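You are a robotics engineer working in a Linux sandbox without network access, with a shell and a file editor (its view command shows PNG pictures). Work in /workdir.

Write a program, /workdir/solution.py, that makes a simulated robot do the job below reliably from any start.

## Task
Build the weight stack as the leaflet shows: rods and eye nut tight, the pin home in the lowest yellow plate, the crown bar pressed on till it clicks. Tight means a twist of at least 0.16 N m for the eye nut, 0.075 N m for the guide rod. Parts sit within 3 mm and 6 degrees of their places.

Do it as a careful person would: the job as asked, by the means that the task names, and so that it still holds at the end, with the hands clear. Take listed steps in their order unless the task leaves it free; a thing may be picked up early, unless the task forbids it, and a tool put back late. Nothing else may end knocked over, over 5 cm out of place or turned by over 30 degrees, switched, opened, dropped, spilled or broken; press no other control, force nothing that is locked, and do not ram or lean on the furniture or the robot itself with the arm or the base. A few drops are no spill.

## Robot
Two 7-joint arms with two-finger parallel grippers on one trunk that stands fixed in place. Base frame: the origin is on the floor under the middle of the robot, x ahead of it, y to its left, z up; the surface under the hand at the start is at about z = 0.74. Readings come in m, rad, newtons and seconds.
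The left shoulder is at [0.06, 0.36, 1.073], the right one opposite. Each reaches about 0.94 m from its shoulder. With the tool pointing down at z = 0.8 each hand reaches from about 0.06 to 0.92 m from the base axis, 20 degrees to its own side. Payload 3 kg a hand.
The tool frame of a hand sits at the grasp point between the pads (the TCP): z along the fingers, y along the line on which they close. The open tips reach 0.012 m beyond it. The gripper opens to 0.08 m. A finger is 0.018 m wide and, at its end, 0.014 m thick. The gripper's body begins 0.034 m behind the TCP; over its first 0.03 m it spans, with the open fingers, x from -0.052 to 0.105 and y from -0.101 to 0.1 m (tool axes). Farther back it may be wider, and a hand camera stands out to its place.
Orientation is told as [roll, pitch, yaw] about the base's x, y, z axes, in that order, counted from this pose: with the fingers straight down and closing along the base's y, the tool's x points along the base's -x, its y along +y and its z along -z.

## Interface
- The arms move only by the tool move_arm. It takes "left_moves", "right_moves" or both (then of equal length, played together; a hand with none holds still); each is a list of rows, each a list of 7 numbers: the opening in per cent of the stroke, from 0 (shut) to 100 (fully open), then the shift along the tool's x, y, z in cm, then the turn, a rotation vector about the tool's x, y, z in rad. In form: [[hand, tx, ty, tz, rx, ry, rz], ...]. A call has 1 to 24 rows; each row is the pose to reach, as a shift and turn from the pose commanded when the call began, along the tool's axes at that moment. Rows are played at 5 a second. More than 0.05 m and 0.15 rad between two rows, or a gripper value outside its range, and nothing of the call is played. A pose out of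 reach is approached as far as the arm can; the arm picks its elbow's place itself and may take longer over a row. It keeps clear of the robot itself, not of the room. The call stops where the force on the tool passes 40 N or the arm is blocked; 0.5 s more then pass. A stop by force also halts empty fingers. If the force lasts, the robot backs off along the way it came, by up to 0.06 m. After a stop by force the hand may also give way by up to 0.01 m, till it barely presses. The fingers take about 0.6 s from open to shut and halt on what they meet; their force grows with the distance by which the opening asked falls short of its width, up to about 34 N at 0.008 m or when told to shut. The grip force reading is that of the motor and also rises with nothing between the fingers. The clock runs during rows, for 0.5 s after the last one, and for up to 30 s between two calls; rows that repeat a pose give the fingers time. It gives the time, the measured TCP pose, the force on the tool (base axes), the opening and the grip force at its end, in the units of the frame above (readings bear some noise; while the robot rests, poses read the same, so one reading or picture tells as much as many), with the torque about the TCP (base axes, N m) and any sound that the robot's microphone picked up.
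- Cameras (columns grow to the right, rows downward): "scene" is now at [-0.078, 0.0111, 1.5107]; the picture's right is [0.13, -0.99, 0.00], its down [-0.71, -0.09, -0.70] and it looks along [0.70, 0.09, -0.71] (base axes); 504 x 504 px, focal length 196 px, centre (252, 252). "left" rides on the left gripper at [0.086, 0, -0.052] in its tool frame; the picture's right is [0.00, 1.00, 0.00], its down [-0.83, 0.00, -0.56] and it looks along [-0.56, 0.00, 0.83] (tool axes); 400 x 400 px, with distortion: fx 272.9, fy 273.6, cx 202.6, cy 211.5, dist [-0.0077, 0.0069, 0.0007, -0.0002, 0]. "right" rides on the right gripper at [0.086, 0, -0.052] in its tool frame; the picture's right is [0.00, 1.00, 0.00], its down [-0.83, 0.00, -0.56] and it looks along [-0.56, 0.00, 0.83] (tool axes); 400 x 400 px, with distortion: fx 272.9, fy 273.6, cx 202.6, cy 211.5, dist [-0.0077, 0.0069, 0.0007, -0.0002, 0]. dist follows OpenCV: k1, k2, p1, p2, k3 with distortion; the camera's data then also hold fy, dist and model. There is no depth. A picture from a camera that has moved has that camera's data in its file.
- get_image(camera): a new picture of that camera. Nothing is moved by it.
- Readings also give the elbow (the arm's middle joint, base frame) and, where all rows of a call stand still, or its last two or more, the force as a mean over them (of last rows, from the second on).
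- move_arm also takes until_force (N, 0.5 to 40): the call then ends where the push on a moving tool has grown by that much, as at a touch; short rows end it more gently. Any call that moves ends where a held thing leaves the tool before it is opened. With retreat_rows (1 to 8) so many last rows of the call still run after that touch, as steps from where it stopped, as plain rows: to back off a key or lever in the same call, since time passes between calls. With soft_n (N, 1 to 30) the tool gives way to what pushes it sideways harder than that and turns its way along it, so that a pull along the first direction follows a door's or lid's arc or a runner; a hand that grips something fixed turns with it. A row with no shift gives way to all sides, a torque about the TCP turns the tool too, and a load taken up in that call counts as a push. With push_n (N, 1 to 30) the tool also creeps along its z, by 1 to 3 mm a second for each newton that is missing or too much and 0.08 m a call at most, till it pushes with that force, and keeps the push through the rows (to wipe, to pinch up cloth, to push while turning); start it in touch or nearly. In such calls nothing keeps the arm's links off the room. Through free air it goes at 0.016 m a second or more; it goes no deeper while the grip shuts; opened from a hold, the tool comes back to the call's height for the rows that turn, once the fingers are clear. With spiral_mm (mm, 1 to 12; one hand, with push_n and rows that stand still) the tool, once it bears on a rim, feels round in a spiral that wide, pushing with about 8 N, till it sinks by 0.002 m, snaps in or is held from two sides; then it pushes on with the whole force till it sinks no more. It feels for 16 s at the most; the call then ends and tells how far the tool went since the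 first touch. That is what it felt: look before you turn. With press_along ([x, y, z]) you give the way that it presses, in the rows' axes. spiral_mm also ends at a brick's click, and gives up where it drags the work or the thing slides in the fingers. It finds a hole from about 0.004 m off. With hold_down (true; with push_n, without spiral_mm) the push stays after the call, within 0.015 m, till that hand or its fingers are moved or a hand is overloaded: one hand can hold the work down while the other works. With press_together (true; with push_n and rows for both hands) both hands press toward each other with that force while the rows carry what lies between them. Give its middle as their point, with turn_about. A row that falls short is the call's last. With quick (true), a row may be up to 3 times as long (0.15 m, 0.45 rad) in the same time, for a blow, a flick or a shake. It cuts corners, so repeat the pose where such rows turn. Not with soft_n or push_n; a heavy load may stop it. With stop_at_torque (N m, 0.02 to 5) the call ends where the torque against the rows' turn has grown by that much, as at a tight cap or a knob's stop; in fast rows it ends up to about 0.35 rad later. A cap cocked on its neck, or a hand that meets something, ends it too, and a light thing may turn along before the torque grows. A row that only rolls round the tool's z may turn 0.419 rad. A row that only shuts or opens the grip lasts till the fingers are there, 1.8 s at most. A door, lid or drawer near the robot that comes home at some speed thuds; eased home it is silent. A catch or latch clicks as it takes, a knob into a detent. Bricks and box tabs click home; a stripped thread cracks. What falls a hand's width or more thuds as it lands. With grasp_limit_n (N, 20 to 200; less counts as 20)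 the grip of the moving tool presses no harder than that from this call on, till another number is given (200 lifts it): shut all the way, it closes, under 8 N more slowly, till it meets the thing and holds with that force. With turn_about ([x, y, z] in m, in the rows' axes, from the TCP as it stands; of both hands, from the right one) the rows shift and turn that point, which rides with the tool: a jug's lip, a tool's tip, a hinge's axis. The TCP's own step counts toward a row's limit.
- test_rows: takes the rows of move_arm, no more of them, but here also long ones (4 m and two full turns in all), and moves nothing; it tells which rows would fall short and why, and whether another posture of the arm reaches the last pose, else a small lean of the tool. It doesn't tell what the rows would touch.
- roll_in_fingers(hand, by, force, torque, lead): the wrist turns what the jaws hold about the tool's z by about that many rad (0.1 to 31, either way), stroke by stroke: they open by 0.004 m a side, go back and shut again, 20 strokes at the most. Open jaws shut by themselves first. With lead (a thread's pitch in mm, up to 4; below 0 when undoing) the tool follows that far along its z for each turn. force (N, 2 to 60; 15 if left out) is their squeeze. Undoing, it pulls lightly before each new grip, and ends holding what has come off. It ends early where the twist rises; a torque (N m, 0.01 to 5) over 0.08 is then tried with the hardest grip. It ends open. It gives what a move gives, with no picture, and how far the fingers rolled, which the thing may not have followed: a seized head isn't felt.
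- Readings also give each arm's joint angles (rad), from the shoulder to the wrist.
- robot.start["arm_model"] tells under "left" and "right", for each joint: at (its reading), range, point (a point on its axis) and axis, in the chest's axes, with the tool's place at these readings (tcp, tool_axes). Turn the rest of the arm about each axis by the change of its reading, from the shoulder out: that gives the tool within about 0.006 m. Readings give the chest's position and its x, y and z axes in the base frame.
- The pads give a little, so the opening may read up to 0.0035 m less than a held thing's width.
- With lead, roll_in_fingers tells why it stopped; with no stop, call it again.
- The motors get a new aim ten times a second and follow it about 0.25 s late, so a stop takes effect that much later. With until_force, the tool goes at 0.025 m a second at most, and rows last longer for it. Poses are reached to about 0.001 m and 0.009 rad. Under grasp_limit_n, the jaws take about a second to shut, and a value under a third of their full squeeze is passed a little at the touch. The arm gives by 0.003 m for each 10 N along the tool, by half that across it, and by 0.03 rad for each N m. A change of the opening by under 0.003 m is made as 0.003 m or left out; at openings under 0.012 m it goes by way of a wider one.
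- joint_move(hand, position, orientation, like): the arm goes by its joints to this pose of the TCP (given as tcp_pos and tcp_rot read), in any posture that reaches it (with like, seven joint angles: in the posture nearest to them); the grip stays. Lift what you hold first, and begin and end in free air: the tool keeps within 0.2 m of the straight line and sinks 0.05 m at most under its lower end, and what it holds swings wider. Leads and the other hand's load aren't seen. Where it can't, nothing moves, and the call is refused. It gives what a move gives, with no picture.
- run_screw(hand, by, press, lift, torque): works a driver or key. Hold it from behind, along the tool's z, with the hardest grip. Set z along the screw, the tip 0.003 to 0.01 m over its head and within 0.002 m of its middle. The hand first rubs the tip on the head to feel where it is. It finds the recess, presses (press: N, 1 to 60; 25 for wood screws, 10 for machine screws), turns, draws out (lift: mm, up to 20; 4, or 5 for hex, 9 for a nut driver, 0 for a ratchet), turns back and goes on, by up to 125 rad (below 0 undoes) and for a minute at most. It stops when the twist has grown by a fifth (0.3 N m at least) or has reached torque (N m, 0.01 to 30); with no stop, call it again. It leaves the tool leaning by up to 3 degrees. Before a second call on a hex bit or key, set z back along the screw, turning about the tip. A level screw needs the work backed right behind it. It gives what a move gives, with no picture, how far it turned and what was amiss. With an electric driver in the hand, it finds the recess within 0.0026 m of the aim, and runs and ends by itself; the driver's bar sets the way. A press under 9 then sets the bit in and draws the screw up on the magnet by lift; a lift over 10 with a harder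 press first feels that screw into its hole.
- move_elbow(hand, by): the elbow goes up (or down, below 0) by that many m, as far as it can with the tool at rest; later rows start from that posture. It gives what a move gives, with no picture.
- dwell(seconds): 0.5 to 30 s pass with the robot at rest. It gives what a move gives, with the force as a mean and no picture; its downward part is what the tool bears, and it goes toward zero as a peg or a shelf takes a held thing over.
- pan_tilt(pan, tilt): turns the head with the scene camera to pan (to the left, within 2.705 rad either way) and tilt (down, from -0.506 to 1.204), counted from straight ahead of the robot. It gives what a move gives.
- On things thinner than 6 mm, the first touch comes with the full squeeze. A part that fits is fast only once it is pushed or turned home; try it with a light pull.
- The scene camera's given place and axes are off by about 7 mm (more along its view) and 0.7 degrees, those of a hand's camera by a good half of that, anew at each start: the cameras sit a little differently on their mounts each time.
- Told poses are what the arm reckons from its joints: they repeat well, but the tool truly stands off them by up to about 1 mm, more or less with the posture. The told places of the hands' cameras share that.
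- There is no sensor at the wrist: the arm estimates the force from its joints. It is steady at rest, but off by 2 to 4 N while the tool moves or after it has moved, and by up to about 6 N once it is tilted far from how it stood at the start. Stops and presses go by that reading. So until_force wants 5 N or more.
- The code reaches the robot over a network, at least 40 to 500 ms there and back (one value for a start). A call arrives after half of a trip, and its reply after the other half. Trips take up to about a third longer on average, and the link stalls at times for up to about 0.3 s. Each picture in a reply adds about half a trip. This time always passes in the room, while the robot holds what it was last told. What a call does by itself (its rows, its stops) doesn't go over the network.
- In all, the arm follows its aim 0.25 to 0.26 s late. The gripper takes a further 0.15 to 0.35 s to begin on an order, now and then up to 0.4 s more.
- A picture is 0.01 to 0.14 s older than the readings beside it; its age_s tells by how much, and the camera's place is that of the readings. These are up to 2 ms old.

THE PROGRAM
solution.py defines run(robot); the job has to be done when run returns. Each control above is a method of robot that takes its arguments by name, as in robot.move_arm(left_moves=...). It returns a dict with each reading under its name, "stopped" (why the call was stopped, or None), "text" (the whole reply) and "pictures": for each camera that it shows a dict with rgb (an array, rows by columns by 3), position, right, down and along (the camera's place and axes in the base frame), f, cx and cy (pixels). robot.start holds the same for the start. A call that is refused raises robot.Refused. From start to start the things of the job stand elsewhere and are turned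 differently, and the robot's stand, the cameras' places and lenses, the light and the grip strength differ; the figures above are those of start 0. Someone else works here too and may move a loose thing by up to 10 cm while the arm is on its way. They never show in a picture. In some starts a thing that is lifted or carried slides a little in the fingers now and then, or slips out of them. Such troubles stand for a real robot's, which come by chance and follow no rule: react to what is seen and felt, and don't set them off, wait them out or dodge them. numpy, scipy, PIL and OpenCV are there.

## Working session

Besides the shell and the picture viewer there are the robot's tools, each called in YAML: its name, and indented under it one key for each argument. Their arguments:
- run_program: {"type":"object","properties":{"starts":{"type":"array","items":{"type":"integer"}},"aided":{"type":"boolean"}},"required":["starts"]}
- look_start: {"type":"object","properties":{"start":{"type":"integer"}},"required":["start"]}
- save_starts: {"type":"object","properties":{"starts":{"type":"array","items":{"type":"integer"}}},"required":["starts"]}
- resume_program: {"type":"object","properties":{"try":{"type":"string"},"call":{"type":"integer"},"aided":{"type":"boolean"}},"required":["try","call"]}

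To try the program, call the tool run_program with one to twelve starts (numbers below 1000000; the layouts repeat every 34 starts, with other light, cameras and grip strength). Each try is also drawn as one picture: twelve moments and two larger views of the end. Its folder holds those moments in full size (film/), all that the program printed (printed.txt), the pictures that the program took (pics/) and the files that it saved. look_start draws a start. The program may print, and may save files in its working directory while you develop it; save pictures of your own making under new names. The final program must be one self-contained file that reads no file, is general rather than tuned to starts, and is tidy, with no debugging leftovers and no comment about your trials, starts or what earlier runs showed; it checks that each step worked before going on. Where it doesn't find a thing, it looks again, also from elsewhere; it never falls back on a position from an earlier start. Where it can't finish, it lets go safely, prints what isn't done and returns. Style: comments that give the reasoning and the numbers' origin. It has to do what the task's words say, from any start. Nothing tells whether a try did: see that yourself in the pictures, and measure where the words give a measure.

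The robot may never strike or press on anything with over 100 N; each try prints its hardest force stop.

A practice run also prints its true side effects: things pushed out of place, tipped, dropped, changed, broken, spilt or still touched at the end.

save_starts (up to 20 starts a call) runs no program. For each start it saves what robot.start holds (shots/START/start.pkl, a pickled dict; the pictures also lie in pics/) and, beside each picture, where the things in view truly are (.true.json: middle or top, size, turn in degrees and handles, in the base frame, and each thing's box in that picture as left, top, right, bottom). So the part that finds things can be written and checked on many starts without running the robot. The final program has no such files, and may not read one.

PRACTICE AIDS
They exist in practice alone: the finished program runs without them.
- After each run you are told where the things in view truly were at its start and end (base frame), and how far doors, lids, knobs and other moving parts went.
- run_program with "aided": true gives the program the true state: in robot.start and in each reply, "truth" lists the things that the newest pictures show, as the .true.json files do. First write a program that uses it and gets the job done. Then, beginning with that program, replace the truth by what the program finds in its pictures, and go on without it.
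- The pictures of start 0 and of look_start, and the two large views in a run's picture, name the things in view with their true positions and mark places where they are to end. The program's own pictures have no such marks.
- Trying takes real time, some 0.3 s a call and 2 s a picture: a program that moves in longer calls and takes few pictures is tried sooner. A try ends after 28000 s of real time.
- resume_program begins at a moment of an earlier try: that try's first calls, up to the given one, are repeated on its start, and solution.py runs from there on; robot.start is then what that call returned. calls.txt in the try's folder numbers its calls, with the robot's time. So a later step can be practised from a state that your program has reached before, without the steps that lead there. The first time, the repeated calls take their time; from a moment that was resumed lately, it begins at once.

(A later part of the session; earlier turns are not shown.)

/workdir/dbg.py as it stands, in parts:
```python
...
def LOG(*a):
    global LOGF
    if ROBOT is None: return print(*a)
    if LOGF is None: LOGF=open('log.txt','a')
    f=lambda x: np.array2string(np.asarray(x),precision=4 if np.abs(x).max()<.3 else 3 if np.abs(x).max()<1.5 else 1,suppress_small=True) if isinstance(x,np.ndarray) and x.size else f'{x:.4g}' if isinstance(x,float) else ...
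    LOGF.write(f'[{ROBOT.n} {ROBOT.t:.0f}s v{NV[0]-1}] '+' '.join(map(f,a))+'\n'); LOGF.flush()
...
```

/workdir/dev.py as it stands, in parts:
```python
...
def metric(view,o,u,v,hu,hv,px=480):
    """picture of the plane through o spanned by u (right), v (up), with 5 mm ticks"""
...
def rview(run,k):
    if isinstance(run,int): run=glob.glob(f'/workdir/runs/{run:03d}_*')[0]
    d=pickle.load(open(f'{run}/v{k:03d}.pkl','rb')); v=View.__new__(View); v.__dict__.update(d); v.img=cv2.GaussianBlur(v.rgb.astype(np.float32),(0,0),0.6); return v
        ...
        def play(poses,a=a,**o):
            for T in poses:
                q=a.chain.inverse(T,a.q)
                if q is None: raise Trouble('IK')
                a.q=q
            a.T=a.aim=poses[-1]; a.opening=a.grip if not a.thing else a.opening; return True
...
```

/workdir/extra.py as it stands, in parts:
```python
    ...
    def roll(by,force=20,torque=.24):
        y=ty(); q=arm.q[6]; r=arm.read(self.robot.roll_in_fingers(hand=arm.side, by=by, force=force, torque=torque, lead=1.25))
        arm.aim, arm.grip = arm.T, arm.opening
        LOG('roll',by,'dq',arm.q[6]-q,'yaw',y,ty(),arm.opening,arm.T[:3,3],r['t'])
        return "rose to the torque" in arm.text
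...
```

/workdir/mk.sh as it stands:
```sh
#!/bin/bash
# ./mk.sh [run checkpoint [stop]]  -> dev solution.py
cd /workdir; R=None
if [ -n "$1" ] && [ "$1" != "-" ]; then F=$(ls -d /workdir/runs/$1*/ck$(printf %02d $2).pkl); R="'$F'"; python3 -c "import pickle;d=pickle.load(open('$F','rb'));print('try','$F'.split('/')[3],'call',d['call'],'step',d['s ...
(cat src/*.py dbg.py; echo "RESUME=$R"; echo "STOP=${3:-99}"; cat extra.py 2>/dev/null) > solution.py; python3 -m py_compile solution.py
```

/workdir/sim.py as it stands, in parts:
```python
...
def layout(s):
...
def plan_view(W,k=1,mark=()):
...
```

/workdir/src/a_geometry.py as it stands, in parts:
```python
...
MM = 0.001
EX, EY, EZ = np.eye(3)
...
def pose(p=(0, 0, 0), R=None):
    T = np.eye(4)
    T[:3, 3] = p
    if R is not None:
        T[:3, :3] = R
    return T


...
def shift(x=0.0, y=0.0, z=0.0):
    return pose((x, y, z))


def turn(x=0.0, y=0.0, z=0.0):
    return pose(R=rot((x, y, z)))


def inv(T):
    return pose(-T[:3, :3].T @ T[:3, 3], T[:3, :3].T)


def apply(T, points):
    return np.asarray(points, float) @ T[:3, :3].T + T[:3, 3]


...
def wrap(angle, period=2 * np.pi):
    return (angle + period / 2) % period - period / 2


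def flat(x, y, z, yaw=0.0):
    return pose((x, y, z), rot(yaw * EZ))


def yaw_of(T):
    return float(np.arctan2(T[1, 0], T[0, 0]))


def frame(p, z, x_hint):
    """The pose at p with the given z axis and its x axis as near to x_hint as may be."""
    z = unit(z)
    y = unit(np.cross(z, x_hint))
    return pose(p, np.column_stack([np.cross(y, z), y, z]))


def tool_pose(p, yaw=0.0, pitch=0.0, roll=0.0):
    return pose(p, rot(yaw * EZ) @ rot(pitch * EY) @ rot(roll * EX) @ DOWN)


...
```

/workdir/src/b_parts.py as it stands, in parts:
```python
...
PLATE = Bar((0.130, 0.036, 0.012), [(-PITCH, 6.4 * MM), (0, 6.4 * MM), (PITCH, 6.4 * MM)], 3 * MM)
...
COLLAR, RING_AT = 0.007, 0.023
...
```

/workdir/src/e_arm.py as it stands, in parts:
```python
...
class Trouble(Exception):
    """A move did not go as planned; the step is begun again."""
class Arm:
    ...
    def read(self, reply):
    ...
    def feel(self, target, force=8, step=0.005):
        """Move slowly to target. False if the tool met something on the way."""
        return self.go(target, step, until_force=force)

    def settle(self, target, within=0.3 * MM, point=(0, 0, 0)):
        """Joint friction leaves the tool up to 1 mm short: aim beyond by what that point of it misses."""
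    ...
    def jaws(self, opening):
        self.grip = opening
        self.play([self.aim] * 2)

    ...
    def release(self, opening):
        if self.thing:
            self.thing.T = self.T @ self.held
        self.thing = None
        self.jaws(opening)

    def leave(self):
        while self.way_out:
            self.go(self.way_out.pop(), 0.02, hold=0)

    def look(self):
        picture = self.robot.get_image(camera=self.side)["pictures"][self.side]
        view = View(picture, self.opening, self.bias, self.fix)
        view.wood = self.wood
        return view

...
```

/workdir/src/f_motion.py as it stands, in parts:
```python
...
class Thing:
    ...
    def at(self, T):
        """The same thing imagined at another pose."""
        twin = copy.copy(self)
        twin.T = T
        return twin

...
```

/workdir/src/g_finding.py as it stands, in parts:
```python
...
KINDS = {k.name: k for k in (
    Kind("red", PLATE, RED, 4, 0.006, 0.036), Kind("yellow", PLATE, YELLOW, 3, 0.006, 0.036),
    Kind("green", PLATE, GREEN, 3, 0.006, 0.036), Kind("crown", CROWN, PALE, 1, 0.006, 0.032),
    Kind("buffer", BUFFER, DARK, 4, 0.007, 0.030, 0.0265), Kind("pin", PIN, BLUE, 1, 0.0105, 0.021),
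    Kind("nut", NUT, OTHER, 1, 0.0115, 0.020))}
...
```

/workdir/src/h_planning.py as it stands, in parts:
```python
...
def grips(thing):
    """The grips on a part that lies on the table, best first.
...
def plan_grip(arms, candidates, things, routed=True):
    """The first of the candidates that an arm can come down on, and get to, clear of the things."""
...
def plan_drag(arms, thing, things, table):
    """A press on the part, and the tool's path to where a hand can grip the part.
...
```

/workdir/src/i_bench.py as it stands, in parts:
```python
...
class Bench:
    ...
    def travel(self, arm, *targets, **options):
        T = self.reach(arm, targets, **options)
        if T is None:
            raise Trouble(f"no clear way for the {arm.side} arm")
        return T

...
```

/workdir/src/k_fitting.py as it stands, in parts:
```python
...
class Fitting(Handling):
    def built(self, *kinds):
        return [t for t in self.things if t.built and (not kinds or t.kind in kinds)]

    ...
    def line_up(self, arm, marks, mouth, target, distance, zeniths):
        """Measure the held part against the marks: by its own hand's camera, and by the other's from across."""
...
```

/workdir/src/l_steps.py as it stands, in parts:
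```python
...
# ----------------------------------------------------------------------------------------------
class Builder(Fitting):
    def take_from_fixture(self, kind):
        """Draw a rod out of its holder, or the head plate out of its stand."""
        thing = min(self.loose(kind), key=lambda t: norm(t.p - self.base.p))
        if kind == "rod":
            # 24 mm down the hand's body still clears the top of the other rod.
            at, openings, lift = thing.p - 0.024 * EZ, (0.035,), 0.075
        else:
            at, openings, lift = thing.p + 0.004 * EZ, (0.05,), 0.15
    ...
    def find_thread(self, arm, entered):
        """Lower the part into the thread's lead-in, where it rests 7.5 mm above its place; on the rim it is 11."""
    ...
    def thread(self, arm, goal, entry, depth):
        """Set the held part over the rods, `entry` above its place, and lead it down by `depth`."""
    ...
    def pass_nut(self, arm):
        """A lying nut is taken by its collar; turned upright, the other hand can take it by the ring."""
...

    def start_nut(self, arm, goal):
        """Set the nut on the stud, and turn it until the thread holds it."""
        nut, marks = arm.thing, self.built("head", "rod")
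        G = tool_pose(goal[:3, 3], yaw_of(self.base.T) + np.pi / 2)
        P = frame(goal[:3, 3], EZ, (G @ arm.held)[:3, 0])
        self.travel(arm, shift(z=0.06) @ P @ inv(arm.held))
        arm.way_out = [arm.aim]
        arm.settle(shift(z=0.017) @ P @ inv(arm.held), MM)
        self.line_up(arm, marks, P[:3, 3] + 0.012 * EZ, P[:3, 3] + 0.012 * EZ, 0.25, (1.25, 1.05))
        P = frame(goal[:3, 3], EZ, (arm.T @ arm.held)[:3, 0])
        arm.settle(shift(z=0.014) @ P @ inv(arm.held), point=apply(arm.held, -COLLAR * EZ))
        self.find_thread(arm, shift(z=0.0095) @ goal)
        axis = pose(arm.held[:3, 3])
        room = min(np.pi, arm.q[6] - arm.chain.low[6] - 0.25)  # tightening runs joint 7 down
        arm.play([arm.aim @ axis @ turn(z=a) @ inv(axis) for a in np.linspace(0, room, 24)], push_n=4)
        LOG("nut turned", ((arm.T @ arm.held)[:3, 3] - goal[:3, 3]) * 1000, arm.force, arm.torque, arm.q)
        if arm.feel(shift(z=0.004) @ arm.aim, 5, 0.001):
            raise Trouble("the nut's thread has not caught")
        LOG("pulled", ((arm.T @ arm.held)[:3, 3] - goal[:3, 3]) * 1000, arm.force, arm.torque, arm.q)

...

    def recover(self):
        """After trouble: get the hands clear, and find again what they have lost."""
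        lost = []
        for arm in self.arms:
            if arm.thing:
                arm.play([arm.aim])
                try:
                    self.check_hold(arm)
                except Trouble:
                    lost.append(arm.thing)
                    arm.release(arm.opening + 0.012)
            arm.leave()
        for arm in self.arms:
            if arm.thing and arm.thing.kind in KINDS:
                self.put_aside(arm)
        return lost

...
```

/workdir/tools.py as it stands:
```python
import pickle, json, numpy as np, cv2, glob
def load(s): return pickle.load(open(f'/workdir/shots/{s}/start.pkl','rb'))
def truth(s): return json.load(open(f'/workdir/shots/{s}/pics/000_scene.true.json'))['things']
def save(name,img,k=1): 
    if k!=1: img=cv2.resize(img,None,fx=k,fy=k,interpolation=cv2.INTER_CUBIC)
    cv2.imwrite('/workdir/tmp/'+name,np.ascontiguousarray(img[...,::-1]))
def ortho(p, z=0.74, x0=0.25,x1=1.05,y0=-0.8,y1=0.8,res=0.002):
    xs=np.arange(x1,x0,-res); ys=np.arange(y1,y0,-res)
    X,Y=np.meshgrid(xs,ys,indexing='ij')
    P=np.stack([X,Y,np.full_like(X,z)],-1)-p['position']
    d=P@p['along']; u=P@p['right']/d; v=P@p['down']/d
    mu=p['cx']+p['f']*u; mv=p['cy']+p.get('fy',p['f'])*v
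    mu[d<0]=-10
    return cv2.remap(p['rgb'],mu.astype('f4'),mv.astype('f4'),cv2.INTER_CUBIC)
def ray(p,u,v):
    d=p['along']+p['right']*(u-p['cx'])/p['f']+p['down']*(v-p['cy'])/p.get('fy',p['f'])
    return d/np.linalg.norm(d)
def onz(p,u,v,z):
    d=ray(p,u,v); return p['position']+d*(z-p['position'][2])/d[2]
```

```bash
cd /workdir; cat runs/032_start1/log.txt | grep -A170 "stroke 31.42" | cut -c1-210 | grep -v "File\|\^\^\|^    \|: touch$"
```

```text
[805 1954s v9] stroke 31.42 0.006 [ 8.8 -1.7  0.1] [-0.08 -0.23 -0.21] 0.9585
[809 1964s v9] probe -1.5 False -30.97 [ 0.9  2.7 -0.7] -2.283
[812 1969s v9] probe -0.95 False -27.77 [-12.3   8.9  -1.2] -1.772
[815 1974s v9] probe -0.85 False -27.17 [-12.9   8.3   0.5] -1.67
[818 1980s v9] probe -0.75 True -43.57 [0.7 0.9 0.3] -1.557
[821 1988s v9] probe 0 True -43.37 [0.7 0.1 0.7] -0.845
[824 1996s v9] probe 0.75 True -43.97 [0.  1.  0.2] -0.129
[827 2003s v9] probe 0.85 True -43.37 [1.1 1.2 0.1] -0.038
[830 2010s v9] probe 0.95 True -43.37 [1.  1.  0.7] 0.061
[835 2020s v9] deep -0.06259 True 0.032 [ 3.5 -0.8 -0.1] [-0.27 -0.14 -0.18]
[836 2025s v9]    !! roll_in_fingers fingers rolled: 0.454 | strokes: 1
[836 2025s v9] roll 0.45 dq -0.433 yaw -1.672 -2.129 0.0502 [ 0.559 -0.04   0.951] 2025
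[841 2034s v9] deep -0.5126 True 0.032 [1.2 0.  1.3] [-0.27 -0.01  0.03]
[842 2039s v9]    !! roll_in_fingers fingers rolled: 0.384 | strokes: 1
[842 2039s v9] roll 0.3874 dq -0.363 yaw -2.08 -2.468 0.0502 [ 0.559 -0.04   0.95 ] 2039
[847 2050s v9] deep 0.6708 False 0.0062 [2.5 1.7 0.3] [-0.22 -0.15 -0.12]
[848 2055s v9]    !! roll_in_fingers fingers rolled: 0.454 | strokes: 1
[848 2055s v9] roll 0.45 dq -0.43 yaw -0.901 -1.354 0.0135 [ 0.56 -0.04  0.95] 2055
[853 2062s v9] deep 0.2208 False 0.0065 [2.6 0.7 0.7] [-0.26 -0.31 -0.01]
[854 2068s v9]    !! roll_in_fingers fingers rolled: 0.454 | strokes: 1
[854 2068s v9] roll 0.45 dq -0.43 yaw -1.344 -1.799 0.0135 [ 0.56  -0.04   0.951] 2068
[859 2075s v9] deep -0.2292 False 0.0065 [ 4.8 -0.8  0.1] [-0.21 -0.12 -0.15]
[860 2081s v9]    !! roll_in_fingers fingers rolled: 0.454 | strokes: 1
[860 2081s v9] roll 0.45 dq -0.427 yaw -1.798 -2.252 0.0135 [ 0.56  -0.04   0.951] 2081
[865 2088s v9] deep -0.6792 False 0.0062 [ 3.  -0.6  0.7] [-0.24  0.04 -0.25]
[866 2094s v9]    !! roll_in_fingers fingers rolled: 0.227 | strokes: 1
[866 2094s v9] roll 0.2208 dq -0.208 yaw -2.244 -2.468 0.0135 [ 0.559 -0.041  0.95 ] 2094
[871 2104s v9] deep 0.6708 True 0.032 [3.5 2.7 0.1] [-0.53  0.06 -0.14]
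[872 2109s v9]    !! roll_in_fingers fingers rolled: 0.454 | strokes: 1
[872 2109s v9] roll 0.45 dq -0.426 yaw -0.897 -1.347 0.0502 [ 0.558 -0.04   0.95 ] 2109
[877 2117s v9] deep 0.2208 True 0.0317 [ 3.1 -0.1  0.8] [-0.19 -0.25  0.03]
[878 2123s v9]    !! roll_in_fingers fingers rolled: 0.454 | strokes: 1
[878 2123s v9] roll 0.45 dq -0.419 yaw -1.356 -1.802 0.0489 [ 0.56  -0.04   0.953] 2123
[883 2131s v9] deep -0.2292 True 0.0312 [ 2.2 -0.2 -1.2] [-0.35 -0.16  0.13]
[884 2148s v9]    !! roll_in_fingers fingers rolled: 0.157 | strokes: 1 | stopped: the grip shut on nothing
[884 2148s v9] roll 0.45 dq -0.412 yaw -1.802 -2.236 0.0065 [ 0.56  -0.041  0.948] 2148
[889 2156s v9] deep -0.6792 True 0.0062 [ 3.  -1.3  1. ] [-0.37 -0.18  0.12]
[890 2161s v9]    !! roll_in_fingers fingers rolled: 0.227 | strokes: 1
[890 2161s v9] roll 0.2208 dq -0.215 yaw -2.244 -2.473 0.0135 [ 0.559 -0.04   0.95 ] 2161
[894 2169s v9] met -0.02717
[900 2182s v10] anchor 0.8247 194 [-0.133 -0.479  0.158] [-0.0012 -0.001   0.0087] [0.1551 0.0637 0.0694]
[900 2182s v10] sits nut 0.6071 56 [-1.057 -0.533  0.313] [-0.0104  0.0198  0.0131] [0.6   1.343 0.384]
[902 2184s v10] === checkpoint 19 call 902 cpu 5 q3 -0.251 1.058
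[902 2184s v10] --- step 17 buffer
[905 2192s v11] confirm buffer 0.9774 [ 0.846 -0.566  0.   ]
[910 2202s v11] hold buffer left 0.0281 4.9
[911 2203s v11] hold buffer left 0.0281 4.9
[915 2210s v12] hold buffer left 0.0281 5.1
[916 2210s v13] anchor 0.8881 268 [0.593 0.255 0.294] [ 0.0003 -0.0013  0.0068] [0.0482 0.0368 0.1291]
[916 2210s v13] regard buffer 0.8205 45 [-1.5 -1.7  0.5] [ 0.0039 -0.0402  0.    ] [0.309 0.083 0.238] [0.0067 0.0074 0.01  ]
[924 2227s v14] anchor 0.7871 155 [-0.388 -0.272  0.205] [ 0.0017 -0.0029  0.0096] [0.1944 0.0735 0.0944]
[924 2227s v14] sits buffer 1 21 [ 0.039  0.346 -0.499] [ 0.0121 -0.0016 -0.    ] [0.466 1.313 0.447]
[926 2230s v14] === checkpoint 20 call 926 cpu 6 q3 0.148 0.265
[926 2230s v14] --- step 18 buffer
[929 2238s v15] confirm buffer 0.06452 [-5.5 -4.4  0. ]
[935 2250s v18] confirm buffer 0.9677 [-0.021 -0.318  0.   ]
[941 2260s v18] hold buffer right 0.0283 7.1
[942 2262s v18] hold buffer right 0.0283 6.9
[946 2270s v19] hold buffer right 0.0283 7.1
[947 2270s v20] anchor 0.8018 217 [-0.342 -0.339 -0.149] [-0.      0.0013  0.0117] [0.0513 0.0455 0.1704]
[947 2270s v20] regard buffer 0.7575 46 [-0.342 -0.884  0.045] [ 0.0011 -0.0439 -0.    ] [0.2685 0.0798 0.2181] [0.0066 0.0071 0.01  ]
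[957 2289s v21] anchor 0.8378 148 [-0.526 -0.688  0.036] [-0.0009 -0.0005  0.0093] [0.1945 0.0707 0.0949]
[957 2289s v21] sits buffer 0.9091 22 [-0.415  0.304 -0.526] [0.0084 0.0042 0.    ] [0.404 1.358 0.486]
[959 2292s v21] === checkpoint 21 call 959 cpu 7 q3 -0.454 0.627
[959 2292s v21] --- step 19 crown
[961 2294s v22] confirm crown 0.9141 [-1.8 -2.2  0. ]
[967 2305s v22] hold crown right 0.032 29.5
[968 2307s v22] hold crown right 0.032 30.3
[972 2313s v23] hold crown right 0.032 30
[973 2313s v24] anchor 0.7879 66 [ 0.504 -0.125 -0.519] [ 0.0002 -0.0002  0.0074] [0.0998 0.0897 0.2492]
[973 2313s v24] regard crown 0.8532 109 [ 0.198  0.042 -0.456] [-0.0038 -0.0059  0.0043] [0.0427 0.0463 0.0513] [0.0066 0.0011 0.0007]
[978 2323s v24] crown push [ 0.1 -0.4  1.6] [ 0.4  0.2 -0.6] False
[979 2325s v24] crown push [ 0.1 -0.3  1.6] [-0.1  0.5 -0.4] False
[980 2328s v24] crown push [-0.373 -0.565  0.549] [ 0.3  1.1 -0.2] False
[981 2331s v24] crown push [-0.373 -0.565  0.549] [-6.5 -4.1 23.9] True
[985 2339s v25] anchor 0.907 129 [ 0.071 -0.461 -0.447] [-0.0018 -0.0008  0.008 ] [0.358 0.156 0.37 ]
[985 2339s v25] sits crown 0.9 120 [-0.2  1.9 -0.1] [0.0379 0.0035 0.0169] [0.149 0.68  0.21 ]
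[987 2342s v25] === checkpoint 22 call 987 cpu 8 q3 -0.452 0.527
```

View /workdir/runs/032_start1/film.png

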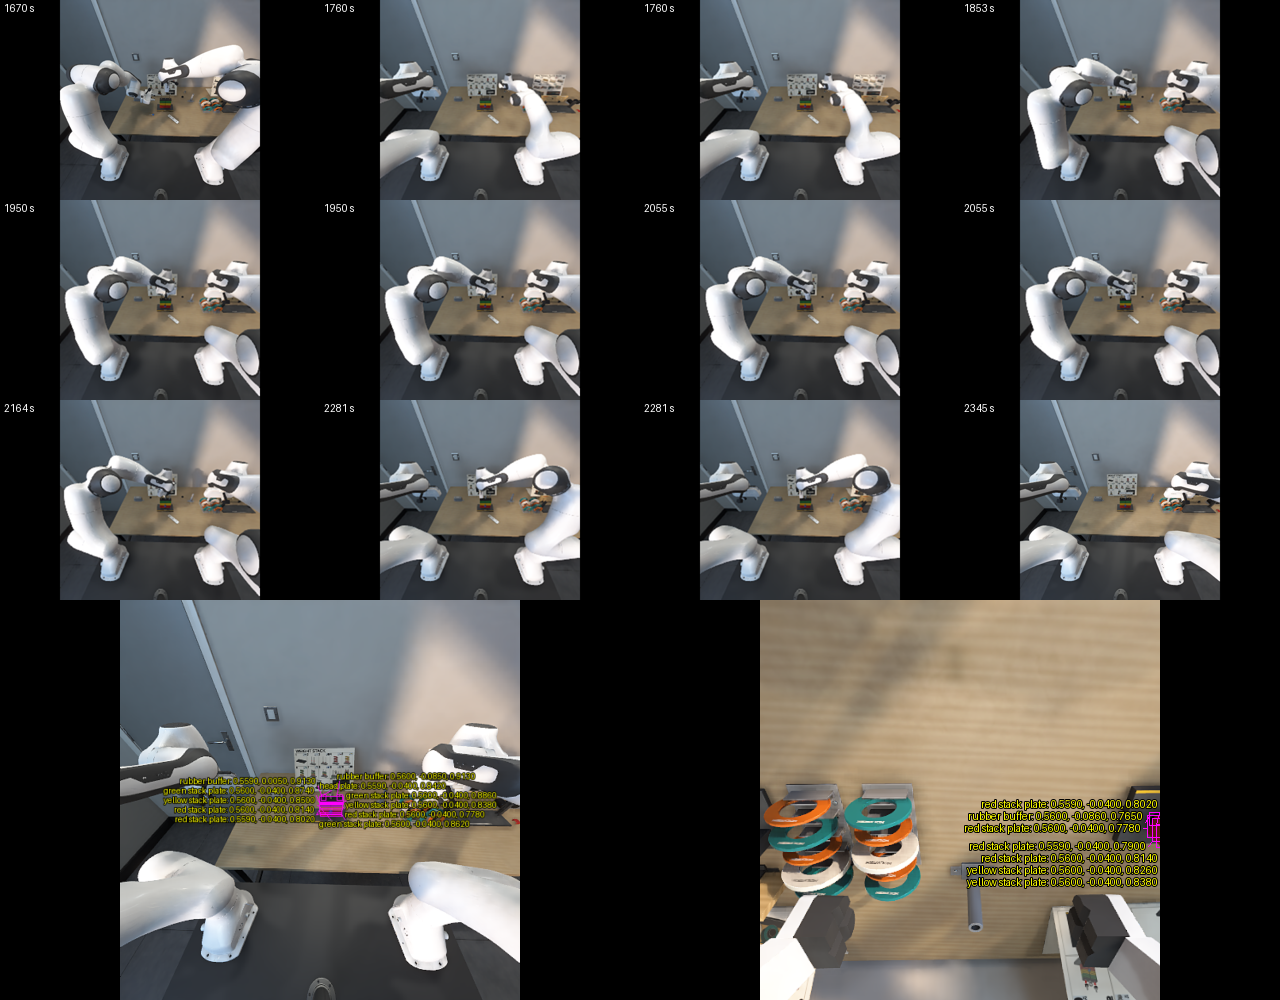

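```bash
cd /workdir && grep -h "roll_in_fingers" runs/02[456]*/log.txt runs/00[78]*/printed.txt runs/00[78]*/log.txt 2>/dev/null | cut -c1-200 | head -30; ls runs | tail -20; grep -h "guide rod" -A12 shots/1/pics/000_scene.true.json | head -40
```

```text
[180 446s v50]    !! roll_in_fingers fingers rolled: 20.246 | strokes: 7
[181 505s v50]    !! roll_in_fingers fingers rolled: 15.708 | strokes: 6
[182 529s v50]    !! roll_in_fingers fingers rolled: 1.518 | strokes: 3 | stopped: the twist at the wrist rose to the torque asked for
[211 646s v3]    !! roll_in_fingers fingers rolled: 20.246 | strokes: 7
[212 707s v3]    !! roll_in_fingers fingers rolled: 15.708 | strokes: 6
[213 731s v3]    !! roll_in_fingers fingers rolled: 1.518 | strokes: 3 | stopped: the twist at the wrist rose to the torque asked for
023_start12
023_start13
023_start17
023_start22
023_start24
023_start3
023_start30
023_start31
023_start32
023_start5
023_start9
024_start1
025_start1
026_start1
027_start1
028_start1
029_start1
030_start1
031_start1
032_start1
```

```bash
cd /workdir && python3 - <<'E'
exec(open('/workdir/dev.py').read())
v=rview(32,25); w=rview(32,24)
a=cv2.resize(np.ascontiguousarray(v.rgb[::-1,::-1]),(600,600),interpolation=cv2.INTER_CUBIC)
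b=metric(v,(.56,-.04,.99),-EY,EX,.08,.08,600)
c=cv2.resize(np.ascontiguousarray(w.rgb[::-1,::-1]),(600,600),interpolation=cv2.INTER_CUBIC)
save('a.png',np.hstack([a,b,c]))
E
```

```text
(no output)
```

View /workdir/tmp/a.png

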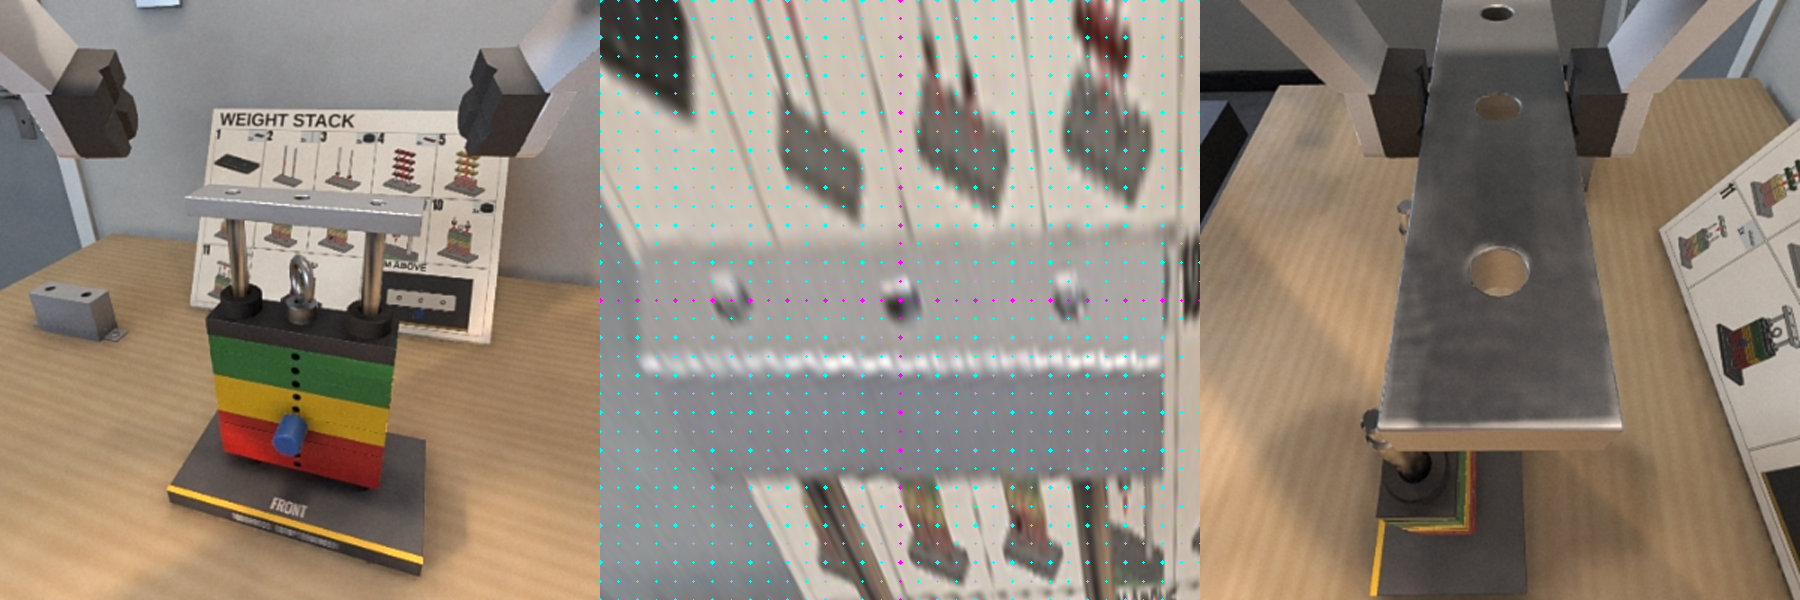

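```bash
cd /workdir && tail -16 runs/032_start1/log.txt | cut -c1-200; grep -h -o "heard[^|]*" runs/*/log.txt | sort | uniq -c; ls runs/032_start1 | grep -v "^v[0-9]"; tail -15 runs/032_start1/calls.txt | cut -c1-200
```

```text
[961 2294s v22] confirm crown 0.9141 [-1.8 -2.2  0. ]
[967 2305s v22] hold crown right 0.032 29.5
[968 2307s v22] hold crown right 0.032 30.3
[972 2313s v23] hold crown right 0.032 30
[973 2313s v24] anchor 0.7879 66 [ 0.504 -0.125 -0.519] [ 0.0002 -0.0002  0.0074] [0.0998 0.0897 0.2492]
[973 2313s v24] regard crown 0.8532 109 [ 0.198  0.042 -0.456] [-0.0038 -0.0059  0.0043] [0.0427 0.0463 0.0513] [0.0066 0.0011 0.0007]
[978 2323s v24]    !! move_arm stopped in row 13 (right hand): touch
[978 2323s v24] crown push [ 0.1 -0.4  1.6] [ 0.4  0.2 -0.6] False
[979 2325s v24]    !! move_arm stopped in row 7 (right hand): touch
[979 2325s v24] crown push [ 0.1 -0.3  1.6] [-0.1  0.5 -0.4] False
[980 2328s v24]    !! move_arm heard: snap | stopped in row 10 (right hand): touch
[980 2328s v24] crown push [-0.373 -0.565  0.549] [ 0.3  1.1 -0.2] False
[981 2331s v24] crown push [-0.373 -0.565  0.549] [-6.5 -4.1 23.9] True
[985 2339s v25] anchor 0.907 129 [ 0.071 -0.461 -0.447] [-0.0018 -0.0008  0.008 ] [0.358 0.156 0.37 ]
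[985 2339s v25] sits crown 0.9 120 [-0.2  1.9 -0.1] [0.0379 0.0035 0.0169] [0.149 0.68  0.21 ]
[987 2342s v25] === checkpoint 22 call 987 cpu 8 q3 -0.452 0.527
      1 heard: snap 
      2 heard: thud
calls.txt
ck18.pkl
ck19.pkl
ck20.pkl
ck21.pkl
ck22.pkl
film
film.png
log.txt
pics
printed.txt
solution.py
974 2315.0 s move_arm
975 2316.7 s move_arm
976 2318.1 s move_arm
977 2319.5 s move_arm
978 2322.8 s move_arm
979 2325.1 s move_arm
980 2327.9 s move_arm
981 2330.7 s move_arm
982 2333.2 s move_arm
983 2334.6 s move_arm
984 2339.1 s move_arm
985 2339.4 s get_image
986 2340.7 s move_arm
987 2341.7 s move_arm
988 2345.0 s move_arm
```

```bash
cd /workdir
rm extra.py; python3 - <<'E'
p='src/l_steps.py'; s=open(p).read()
a=s.index("    def start_nut"); b=s.index("    def recover")
s=s[:a]+'''    def start_nut(self, arm, goal, yaw):
        """Set the nut on the stud with the hand at that yaw, and turn it until the thread holds it."""
        mouth = goal[:3, 3] + 0.012 * EZ

        def upright(height, yaw):
            P = frame(goal[:3, 3] + height * EZ, EZ, (tool_pose(mouth, yaw) @ arm.held)[:3, 0])
            return P @ inv(arm.held)

        front = yaw_of(self.base.T) + np.pi / 2
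        self.travel(arm, upright(0.06, front))
        arm.way_out = [arm.aim]
        arm.settle(upright(0.017, front), MM)
        self.line_up(arm, self.built("head", "rod"), mouth, mouth, 0.25, (1.25, 1.05))
        arm.settle(upright(0.014, yaw), point=apply(arm.held, -COLLAR * EZ))
        self.find_thread(arm, shift(z=0.0095) @ goal)
        axis = pose((arm.T @ arm.held)[:3, 3])
        arm.play([axis @ turn(z=-a) @ inv(axis) @ arm.aim for a in np.linspace(0, FIRST_STROKE, 16)], push_n=4)
        LOG("nut turned", ((arm.T @ arm.held)[:3, 3] - goal[:3, 3]) * 1000, (arm.T[:3, 3] - goal[:3, 3]) * 1000, arm.force, arm.torque, arm.q)
        if arm.feel(shift(z=0.004) @ arm.aim, 5, 0.001):
            raise Trouble("the nut's thread has not caught")
        LOG("pulled", ((arm.T @ arm.held)[:3, 3] - goal[:3, 3]) * 1000, (arm.T[:3, 3] - goal[:3, 3]) * 1000, arm.force, arm.torque, arm.q)

    def screw_on_nut(self, arm, goal):
        """Half a turn at a time, since the jaws can only hold the ring by its flat sides.

        Over the rods the hand's body lets the pads reach just the ring's top, which will not bear the
        final twist. Within 0.9 rad of the rods' line it sinks between them. The thread takes six
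        turns, so the nut is begun at an angle that brings it home early in that window.
        """
        if arm.opening > 0.012:
            arm = self.pass_nut(arm)
        nut, line_, top = arm.thing, yaw_of(self.base.T), self.built("rod")[0].p[2]
        self.start_nut(arm, goal, line_ + 0.5)
        arm.thing, nut.T = None, goal
        yaw, left = line_ + 0.5 - FIRST_STROKE, 12 * np.pi - 0.35 - FIRST_STROKE

        def hand(yaw, depth):
            return tool_pose((*goal[:2, 3], top - depth), yaw)

        def swing(start, end, depth, step):
            return [hand(a, depth) for a in np.linspace(start, end, int(abs(end - start) / step) + 2)]

        def regrip(back, depth):
            arm.jaws(0.016)
            arm.way_out = [hand(yaw + back, 0.017)]
            arm.play(swing(yaw, yaw + back, 0.017, 0.4))
            if not arm.feel(hand(yaw + back, depth), 8, 0.004):
                raise Trouble("the fingers came down on the nut's ring")
            arm.jaws(0)
            LOG("ring", yaw + back, arm.opening, arm.force, (arm.T[:3, 3] - goal[:3, 3]) * 1000, arm.q[6])
            return yaw + back

        while left > 0:
            yaw, stroke = regrip(np.pi, 0.0315), min(np.pi, left)
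            arm.play(swing(yaw, yaw - stroke, 0.0315, 0.25))
            yaw, left = yaw - stroke, left - stroke
            LOG("stroke", left, arm.opening, arm.force, (arm.T[:3, 3] - goal[:3, 3]) * 1000)
        yaw = regrip(0, 0.040)
        for torque in (0.2, 0.2, 0.2, 0.3, 0.4, 0.6):
            by = min(1.2, yaw - line_ + 0.9)
            if by < 0.1:
                break
            r = arm.read(self.robot.roll_in_fingers(hand=arm.side, by=by, force=30, torque=torque, lead=1.25))
            arm.aim, arm.grip = arm.T, arm.opening
            LOG("roll", by, torque, yaw, wrap(yaw_of(arm.T) - np.pi), arm.opening, arm.T[2, 3] - top, arm.force)
            yaw = wrap(yaw_of(arm.T) - np.pi)
            arm.look()
        arm.jaws(0.016)
        arm.way_out = [shift(z=0.07) @ arm.aim]
        arm.leave()
        nut.T = flat(*goal[:3, 3], yaw)

    def press_on_crown(self, arm, goal):
        G = self.thread(arm, goal, 0.015, 0.015)
        clicked = False
        for force in (6, 15, 22, 28, 34):
            # The arm gives half a millimetre for each newton.
            arm.feel(shift(z=G[2, 3] - 0.022 - arm.aim[2, 3]) @ arm.aim, force, 0.0015)
            LOG("crown push", (arm.T[:3, 3] - G[:3, 3]) * 1000, arm.force)
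            if clicked:
                break
            clicked = "snap" in arm.text or "click" in arm.text
        thing = arm.thing
        arm.release(0.05)
        thing.T = goal
        arm.way_out = [shift(z=0.05) @ arm.aim]
        arm.leave()

'''+s[b:]
s=s.replace("class Builder(Fitting):","FIRST_STROKE = 1.5\n\n\nclass Builder(Fitting):")
open(p,'w').write(s)
E
./mk.sh 026_start1 17
```

```text
try 026_start1 call 658 step 15
```

resume_program:
  try: "026_start1"
  call: 658

```text
start 1: the program ran to its end; ended at 2275 s after 278 calls; force stops 0; side effects: none; picture: runs/033_start1/film.png
truly, at the start (base frame, m): red stack plate middle [0.575, 0.129, 0.746], turned -7.0 degrees; red stack plate middle [0.498, -0.26, 0.746], turned -11.0 degrees; red stack plate middle [0.593, 0.407, 0.746], turned 27.0 degrees; red stack plate middle [0.688, -0.234, 0.746], turned -95.0 degrees; yellow stack plate middle [0.503, -0.183, 0.746], turned -4.0 degrees; yellow stack plate middle [0.481, 0.206, 0.746], turned -15.0 degrees; yellow stack plate middle [0.5, -0.416, 0.746], turned 177.0 degrees; green stack plate middle [0.42, 0.303, 0.746], turned 165.0 degrees; green stack plate middle [0.561, -0.345, 0.746], turned 9.0 degrees; green stack plate middle [0.679, 0.172, 0.746], turned -91.0 degrees; head plate middle [0.695, -0.395, 0.82], turned -90.0 degrees; selector pin middle [0.68, -0.003, 0.751], turned -91.0 degrees; rubber buffer middle [0.748, 0.162, 0.747], turned 122.0 degrees; rubber buffer middle [0.407, 0.06, 0.747], turned 146.0 degrees; rubber buffer middle [0.774, -0.297, 0.747], turned 146.0 degrees; rubber buffer middle [0.687, -0.115, 0.747], turned -137.0 degrees
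truly, at the end (base frame, m): red stack plate middle [0.56, -0.04, 0.778], turned 90.0 degrees; red stack plate middle [0.56, -0.039, 0.79], turned -90.0 degrees; red stack plate middle [0.56, -0.039, 0.814], turned -90.0 degrees; red stack plate middle [0.56, -0.04, 0.802], turned 90.0 degrees; yellow stack plate middle [0.56, -0.04, 0.826], turned -90.0 degrees; yellow stack plate middle [0.56, -0.039, 0.838], turned 90.0 degrees; yellow stack plate middle [0.56, -0.04, 0.85], turned 90.0 degrees; green stack plate middle [0.561, -0.04, 0.886], turned -90.0 degrees; green stack plate middle [0.56, -0.04, 0.874], turned 90.0 degrees; green stack plate middle [0.56, -0.04, 0.862], turned 90.0 degrees; head plate middle [0.56, -0.04, 0.842], turned -90.0 degrees; selector pin middle [0.551, -0.04, 0.825], turned 93.0 degrees; rubber buffer middle [0.56, -0.085, 0.913], turned 22.0 degrees; rubber buffer middle [0.56, 0.005, 0.765], turned 57.0 degrees; rubber buffer middle [0.56, 0.005, 0.913], turned 169.0 degrees; rubber buffer middle [0.56, -0.085, 0.765], turned -48.0 degrees
done 936 calls 2274.5 s
```

```bash
cd /workdir; cat runs/033_start1/log.txt | grep -A75 "touch nut" | cut -c1-200 | grep -v "hand): touch$"; grep "crown" runs/033_start1/log.txt | tail -7 | cut -c1-150
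```

```text
[740 1839s v9] touch nut [ 0.3 -0.8  2.2] [1.8 1.2 1.9]
[741 1849s v9]    !! move_arm the left tool went since the first touch: [-0.0025, 0.002, -0.0034] | stopped in row 2 (left hand): it sank and bears again, or is held from two sides; the commanded pose
[742 1850s v9] touch nut [-1.6  1.3 -1.3] [ 2.4 -0.5  0.5]
[743 1854s v9] nut turned [1.6 1.9 8. ] [ 1.2  0.5 48.6] [7.4 1.3 2.7] [-0.23 -0.21 -0.06] [ 0.7  0.4  0.   1.8 -0.   0.9 -1.9]
[744 1856s v9] pulled [1.7 2.  8. ] [ 1.4  0.5 48.6] [2.7 0.6 0.3] [-0.4   0.11 -0.11] [ 0.7  0.4  0.   1.8 -0.   0.9 -1.9]
[749 1865s v9] ring 0.5721 0.0065 [ 1.1 -1.6  1.6] [-0.3 -0.1 45.9] 1.126
[751 1869s v9] stroke 32.71 0.0065 [ 2.9  1.3 -0.5] [ 1.1  0.4 45.4]
[756 1878s v9] ring 0.5721 0.0065 [0.3 1.7 1.8] [-0.2 -0.2 46. ] 1.145
[758 1882s v9] stroke 29.57 0.0065 [6.7 0.  1.4] [ 0.9  0.3 45.8]
[763 1891s v9] ring 0.5721 0.0065 [1.4 0.4 2.1] [-0.  -0.  45.5] 1.145
[765 1895s v9] stroke 26.42 0.0065 [ 7.5 -0.5  0. ] [ 0.7  0.2 45.1]
[770 1903s v9] ring 0.5721 0.0062 [1.5 1.3 0.8] [-0.1 -0.1 45.7] 1.152
[772 1908s v9] stroke 23.28 0.0062 [ 4.2  0.9 -0.9] [ 0.6  0.3 45.3]
[777 1916s v9] ring 0.5721 0.0062 [1.1 1.9 1.7] [ 0.1 -0.3 45.5] 1.166
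[779 1920s v9] stroke 20.14 0.0062 [5.3 0.8 0.3] [ 0.9  0.3 45.2]
[784 1928s v9] ring 0.5721 0.006 [0.7 0.1 0. ] [ 0.1 -0.3 45.8] 1.169
[786 1933s v9] stroke 17 0.006 [4.7 0.2 1. ] [ 1.1 -0.  45.4]
[791 1941s v9] ring 0.5721 0.006 [2.7 0.8 0. ] [-0.3 -0.1 46. ] 1.18
[793 1946s v9] stroke 13.86 0.006 [4.5 0.7 1.1] [ 1.1  0.2 45.3]
[798 1954s v9] ring 0.5721 0.006 [ 3.4 -0.8  0.6] [-0.3  0.2 45.3] 1.189
[800 1958s v9] stroke 10.72 0.006 [ 4.8  0.2 -1.1] [ 0.7  0.4 45.3]
[805 1967s v9] ring 0.5721 0.006 [ 1.7  2.2 -0.3] [-0.5 -0.2 45.8] 1.213
[807 1972s v9] stroke 7.575 0.006 [4.3 0.1 0.8] [ 1.1  0.1 45.5]
[812 1980s v9] ring 0.5721 0.006 [ 3.1 -1.   1.1] [ 0.1 -0.  45.9] 1.21
[814 1984s v9] stroke 4.433 0.006 [3.  0.7 0.3] [ 0.3  0.4 45.5]
[819 1993s v9] ring 0.5721 0.006 [0.6 0.5 0.5] [-0.2 -0.4 45.8] 1.218
[821 1998s v9] stroke 1.292 0.006 [5.6 0.6 1.7] [ 1.6  0.2 45.3]
[826 2006s v9] ring 0.5721 0.006 [ 3.3 -0.1  0.7] [ 0.1  0.1 45.7] 1.225
[827 2008s v9] stroke 0 0.006 [ 0.7  0.9 -0.6] [ 0.3  0.6 45.4]
[831 2015s v9] ring -0.7195 0.0065 [1.3 1.2 0.4] [ 0.1  0.3 37.3] 0.002
[832 2027s v9]    !! roll_in_fingers fingers rolled: 0.035 | strokes: 2 | stopped: the twist at the wrist rose to the torque asked for
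[832 2027s v9] roll 1.2 0.2 -0.7195 -0.969 0.0133 -0.03987 [0.5 0.5 0.2]
[834 2039s v10]    !! roll_in_fingers fingers rolled: 0.035 | strokes: 2 | stopped: the twist at the wrist rose to the torque asked for
[834 2039s v10] roll 1.2 0.2 -0.969 -1.089 0.0133 -0.03997 [1.2 1.5 1. ]
[836 2051s v11]    !! roll_in_fingers fingers rolled: 0.017 | strokes: 2 | stopped: the twist at the wrist rose to the torque asked for
[836 2051s v11] roll 1.2 0.2 -1.089 -1.091 0.0133 -0.03957 [-0.4  0.6  0. ]
[838 2064s v12]    !! roll_in_fingers fingers rolled: 0.035 | strokes: 2 | stopped: the twist at the wrist rose to the torque asked for
[838 2064s v12] roll 1.2 0.3 -1.091 -1.114 0.0135 -0.03947 [-0.2 -0.4  0.5]
[840 2076s v13]    !! roll_in_fingers fingers rolled: 0.035 | strokes: 2 | stopped: the twist at the wrist rose to the torque asked for
[840 2076s v13] roll 1.2 0.4 -1.114 -1.204 0.0135 -0.03927 [2.1 0.2 0.4]
[842 2093s v14]    !! roll_in_fingers fingers rolled: 0.716 | strokes: 1 | stopped: the grip shut on nothing
[842 2093s v14] roll 1.2 0.6 -1.204 -1.476 0 -0.02777 [-0.7 -0.3 -0.4]
[848 2105s v16] anchor 0.8454 194 [-0.276 -0.357  0.237] [-0.0005 -0.001   0.0014] [0.1564 0.066  0.0616]
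[848 2105s v16] sits nut 0.7818 55 [ 0.2    0.243 -1.224] [-0.0231  0.0321 -0.0003] [0.34  1.216 0.333]
[850 2107s v16] === checkpoint 19 call 850 cpu 5 q3 -0.084 1.087
[850 2107s v16] --- step 17 buffer
[853 2116s v17] confirm buffer 0.9677 [ 0.568 -0.394  0.   ]
[856 2122s v17] hold buffer left 0.0278 5.4
[857 2123s v17] hold buffer left 0.0278 6.2
[861 2130s v18] hold buffer left 0.0278 5.6
[862 2130s v19] anchor 0.8824 289 [ 0.47   0.504 -0.024] [-0.0005  0.001   0.0033] [0.0492 0.0364 0.1403]
[862 2130s v19] regard buffer 0.8158 44 [-2.4 -1.7  0.4] [ 0.0021 -0.0393  0.0001] [0.344 0.088 0.268] [0.0068 0.0081 0.01  ]
[866 2138s v19] caught buffer [0.0006 0.0002 0.0247] [1.6 0.9 0. ]
[867 2142s v19]    !! move_arm the left tool went since the first touch: [-0.0006, 0.0006, -0.0092] | stopped in row 2 (left hand): it sank and bears again, or is held from two sides; the commanded po
[868 2143s v19] caught buffer [0.0002 0.0003 0.0154] [ 0.8 -0.4 -1.6]
[869 2150s v19]    !! move_arm the left tool went since the first touch: [-0.0002, -0.0006, -0.026] | stopped in row 2 (left hand): it sank and bears again, or is held from two sides; the commanded po
[874 2160s v20] anchor 0.8013 156 [-0.432  0.185  0.133] [ 0.0013 -0.003   0.0012] [0.1939 0.0731 0.0984]
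[874 2160s v20] sits buffer 1 22 [-0.217  0.511 -0.503] [ 0.0146  0.0004 -0.    ] [0.46  1.298 0.447]
[876 2162s v20] === checkpoint 20 call 876 cpu 6 q3 0.244 0.283
[876 2162s v20] --- step 18 buffer
[879 2171s v21] confirm buffer 0.08065 [-4.4 -6.6  0. ]
[885 2183s v24] confirm buffer 0.9452 [ 0.0687 -0.2718  0.    ]
[889 2191s v24] hold buffer right 0.0281 6.6
[890 2192s v24] hold buffer right 0.0281 6.3
[894 2200s v25] hold buffer right 0.0281 6.8
[895 2200s v26] anchor 0.8682 220 [ 0.2379  0.0078 -0.2544] [-0.001   0.0013 -0.0035] [0.051  0.0409 0.1688]
[895 2200s v26] regard buffer 0.6575 46 [-0.888 -0.176 -0.096] [ 0.0006 -0.0447 -0.    ] [0.2576 0.0889 0.247 ] [0.008  0.0072 0.01  ]
[905 2220s v27] anchor 0.8095 147 [-0.2695 -0.2291 -0.1024] [-0.0008 -0.0013  0.0022] [0.1922 0.0705 0.0957]
[905 2220s v27] sits buffer 0.9524 21 [ 0.045  0.164 -0.332] [0.005  0.0113 0.    ] [0.415 1.377 0.48 ]
[907 2222s v27] === checkpoint 21 call 907 cpu 8 q3 -0.37 0.632
[907 2222s v27] --- step 19 crown
[909 2225s v28] confirm crown 0.9062 [-1.7 -2.2  0. ]
[914 2234s v28] hold crown right 0.032 29.8
[915 2236s v28] hold crown right 0.032 29.9
[919 2242s v29] hold crown right 0.032 30.2
[919 2242s v29] hold crown right 0.032 30.2
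[920 2242s v30] regard crown 0.9364 110 [ 1.052 -0.364 -0.895] [-0.0001 -0.0008 -0.0013] [0.0424 0.0452 0.0501] [0.0064 0.001  0.0007]
[926 2253s v30] crown push [ 0.3 -0.4  2.2] [ 0.7 -1.3  0.6]
[927 2255s v30] crown push [ 0.4 -0.4  2.2] [ 0.3 -2.   0.5]
[928 2258s v30] crown push [ 0.092 -0.793  1.082] [-0.2 -3.8  1.1]
[929 2261s v30] crown push [ 0.092 -0.793  0.882] [-0.2 -3.7  1.1]
[933 2269s v31] sits crown 0.8833 120 [-0.2  1.9 -0.1] [0.0262 0.0061 0.0137] [0.163 0.716 0.215]
```

```bash
cd /workdir
cat > tmp/q1.py <<'E'
exec(open('/workdir/sim.py').read())
from multiprocessing import Pool
def job(a):
    s,yaw=a
    arms,W,tb=layout(s); head=[t for t in W if t.kind=='head'][0]
    pl=max((t for t in W if t.part is PLATE and abs(t.p[1]-head.p[1])<.2),key=lambda t:t.p[0])
    fixed=[t for t in W if t.kind not in KINDS and t is not head]
    if yaw is not None: fixed.append(head.at(head.T@turn(z=yaw)))
    t0=time.time()
    g=plan_grip(arms,grips(pl),fixed+[pl]); d=None if g else plan_drag(arms,pl,fixed,tb)
    return s,yaw,(pl.p-head.p).round(3)[:2],round(yaw_of(pl.T),2),head.p.round(3)[:2],'grip' if g else d and (d[2],len(d[1])),round(time.time()-t0)
with Pool(8) as p:
    for r in p.imap(job,[(s,y) for s in (21,30,31) for y in (0,.5,1,1.57,2.1,2.6,None)]): print(*r)
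ims=[]
for s in (21,30,31): arms,W,tb=layout(s); ims.append(plan_view(W,1))
save('a.png',np.hstack(ims))
E
nproc; OMP_NUM_THREADS=1 timeout 550 python3 tmp/q1.py
```

```text
2
21 0 [ 0.09  -0.006] -2.15 [ 0.795 -0.344] None 13
21 0.5 [ 0.09  -0.006] -2.15 [ 0.795 -0.344] None 13
21 1 [ 0.09  -0.006] -2.15 [ 0.795 -0.344] None 12
21 1.57 [ 0.09  -0.006] -2.15 [ 0.795 -0.344] None 14
21 2.1 [ 0.09  -0.006] -2.15 [ 0.795 -0.344] None 12
21 2.6 [ 0.09  -0.006] -2.15 [ 0.795 -0.344] None 18
21 None [ 0.09  -0.006] -2.15 [ 0.795 -0.344] (True, 2) 12
30 0 [0.146 0.041] 2.34 [ 0.795 -0.344] None 8
30 0.5 [0.146 0.041] 2.34 [ 0.795 -0.344] None 15
30 1 [0.146 0.041] 2.34 [ 0.795 -0.344] (True, 4) 11
30 1.57 [0.146 0.041] 2.34 [ 0.795 -0.344] (True, 4) 8
30 2.1 [0.146 0.041] 2.34 [ 0.795 -0.344] None 5
30 2.6 [0.146 0.041] 2.34 [ 0.795 -0.344] (True, 3) 7
30 None [0.146 0.041] 2.34 [ 0.795 -0.344] (True, 4) 3
31 0 [ 0.127 -0.063] 1.74 [ 0.795 -0.294] None 9
31 0.5 [ 0.127 -0.063] 1.74 [ 0.795 -0.294] None 7
31 1 [ 0.127 -0.063] 1.74 [ 0.795 -0.294] None 7
31 1.57 [ 0.127 -0.063] 1.74 [ 0.795 -0.294] None 7
31 2.1 [ 0.127 -0.063] 1.74 [ 0.795 -0.294] None 7
31 2.6 [ 0.127 -0.063] 1.74 [ 0.795 -0.294] None 7
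31 None [ 0.127 -0.063] 1.74 [ 0.795 -0.294] (True, 9) 5
```

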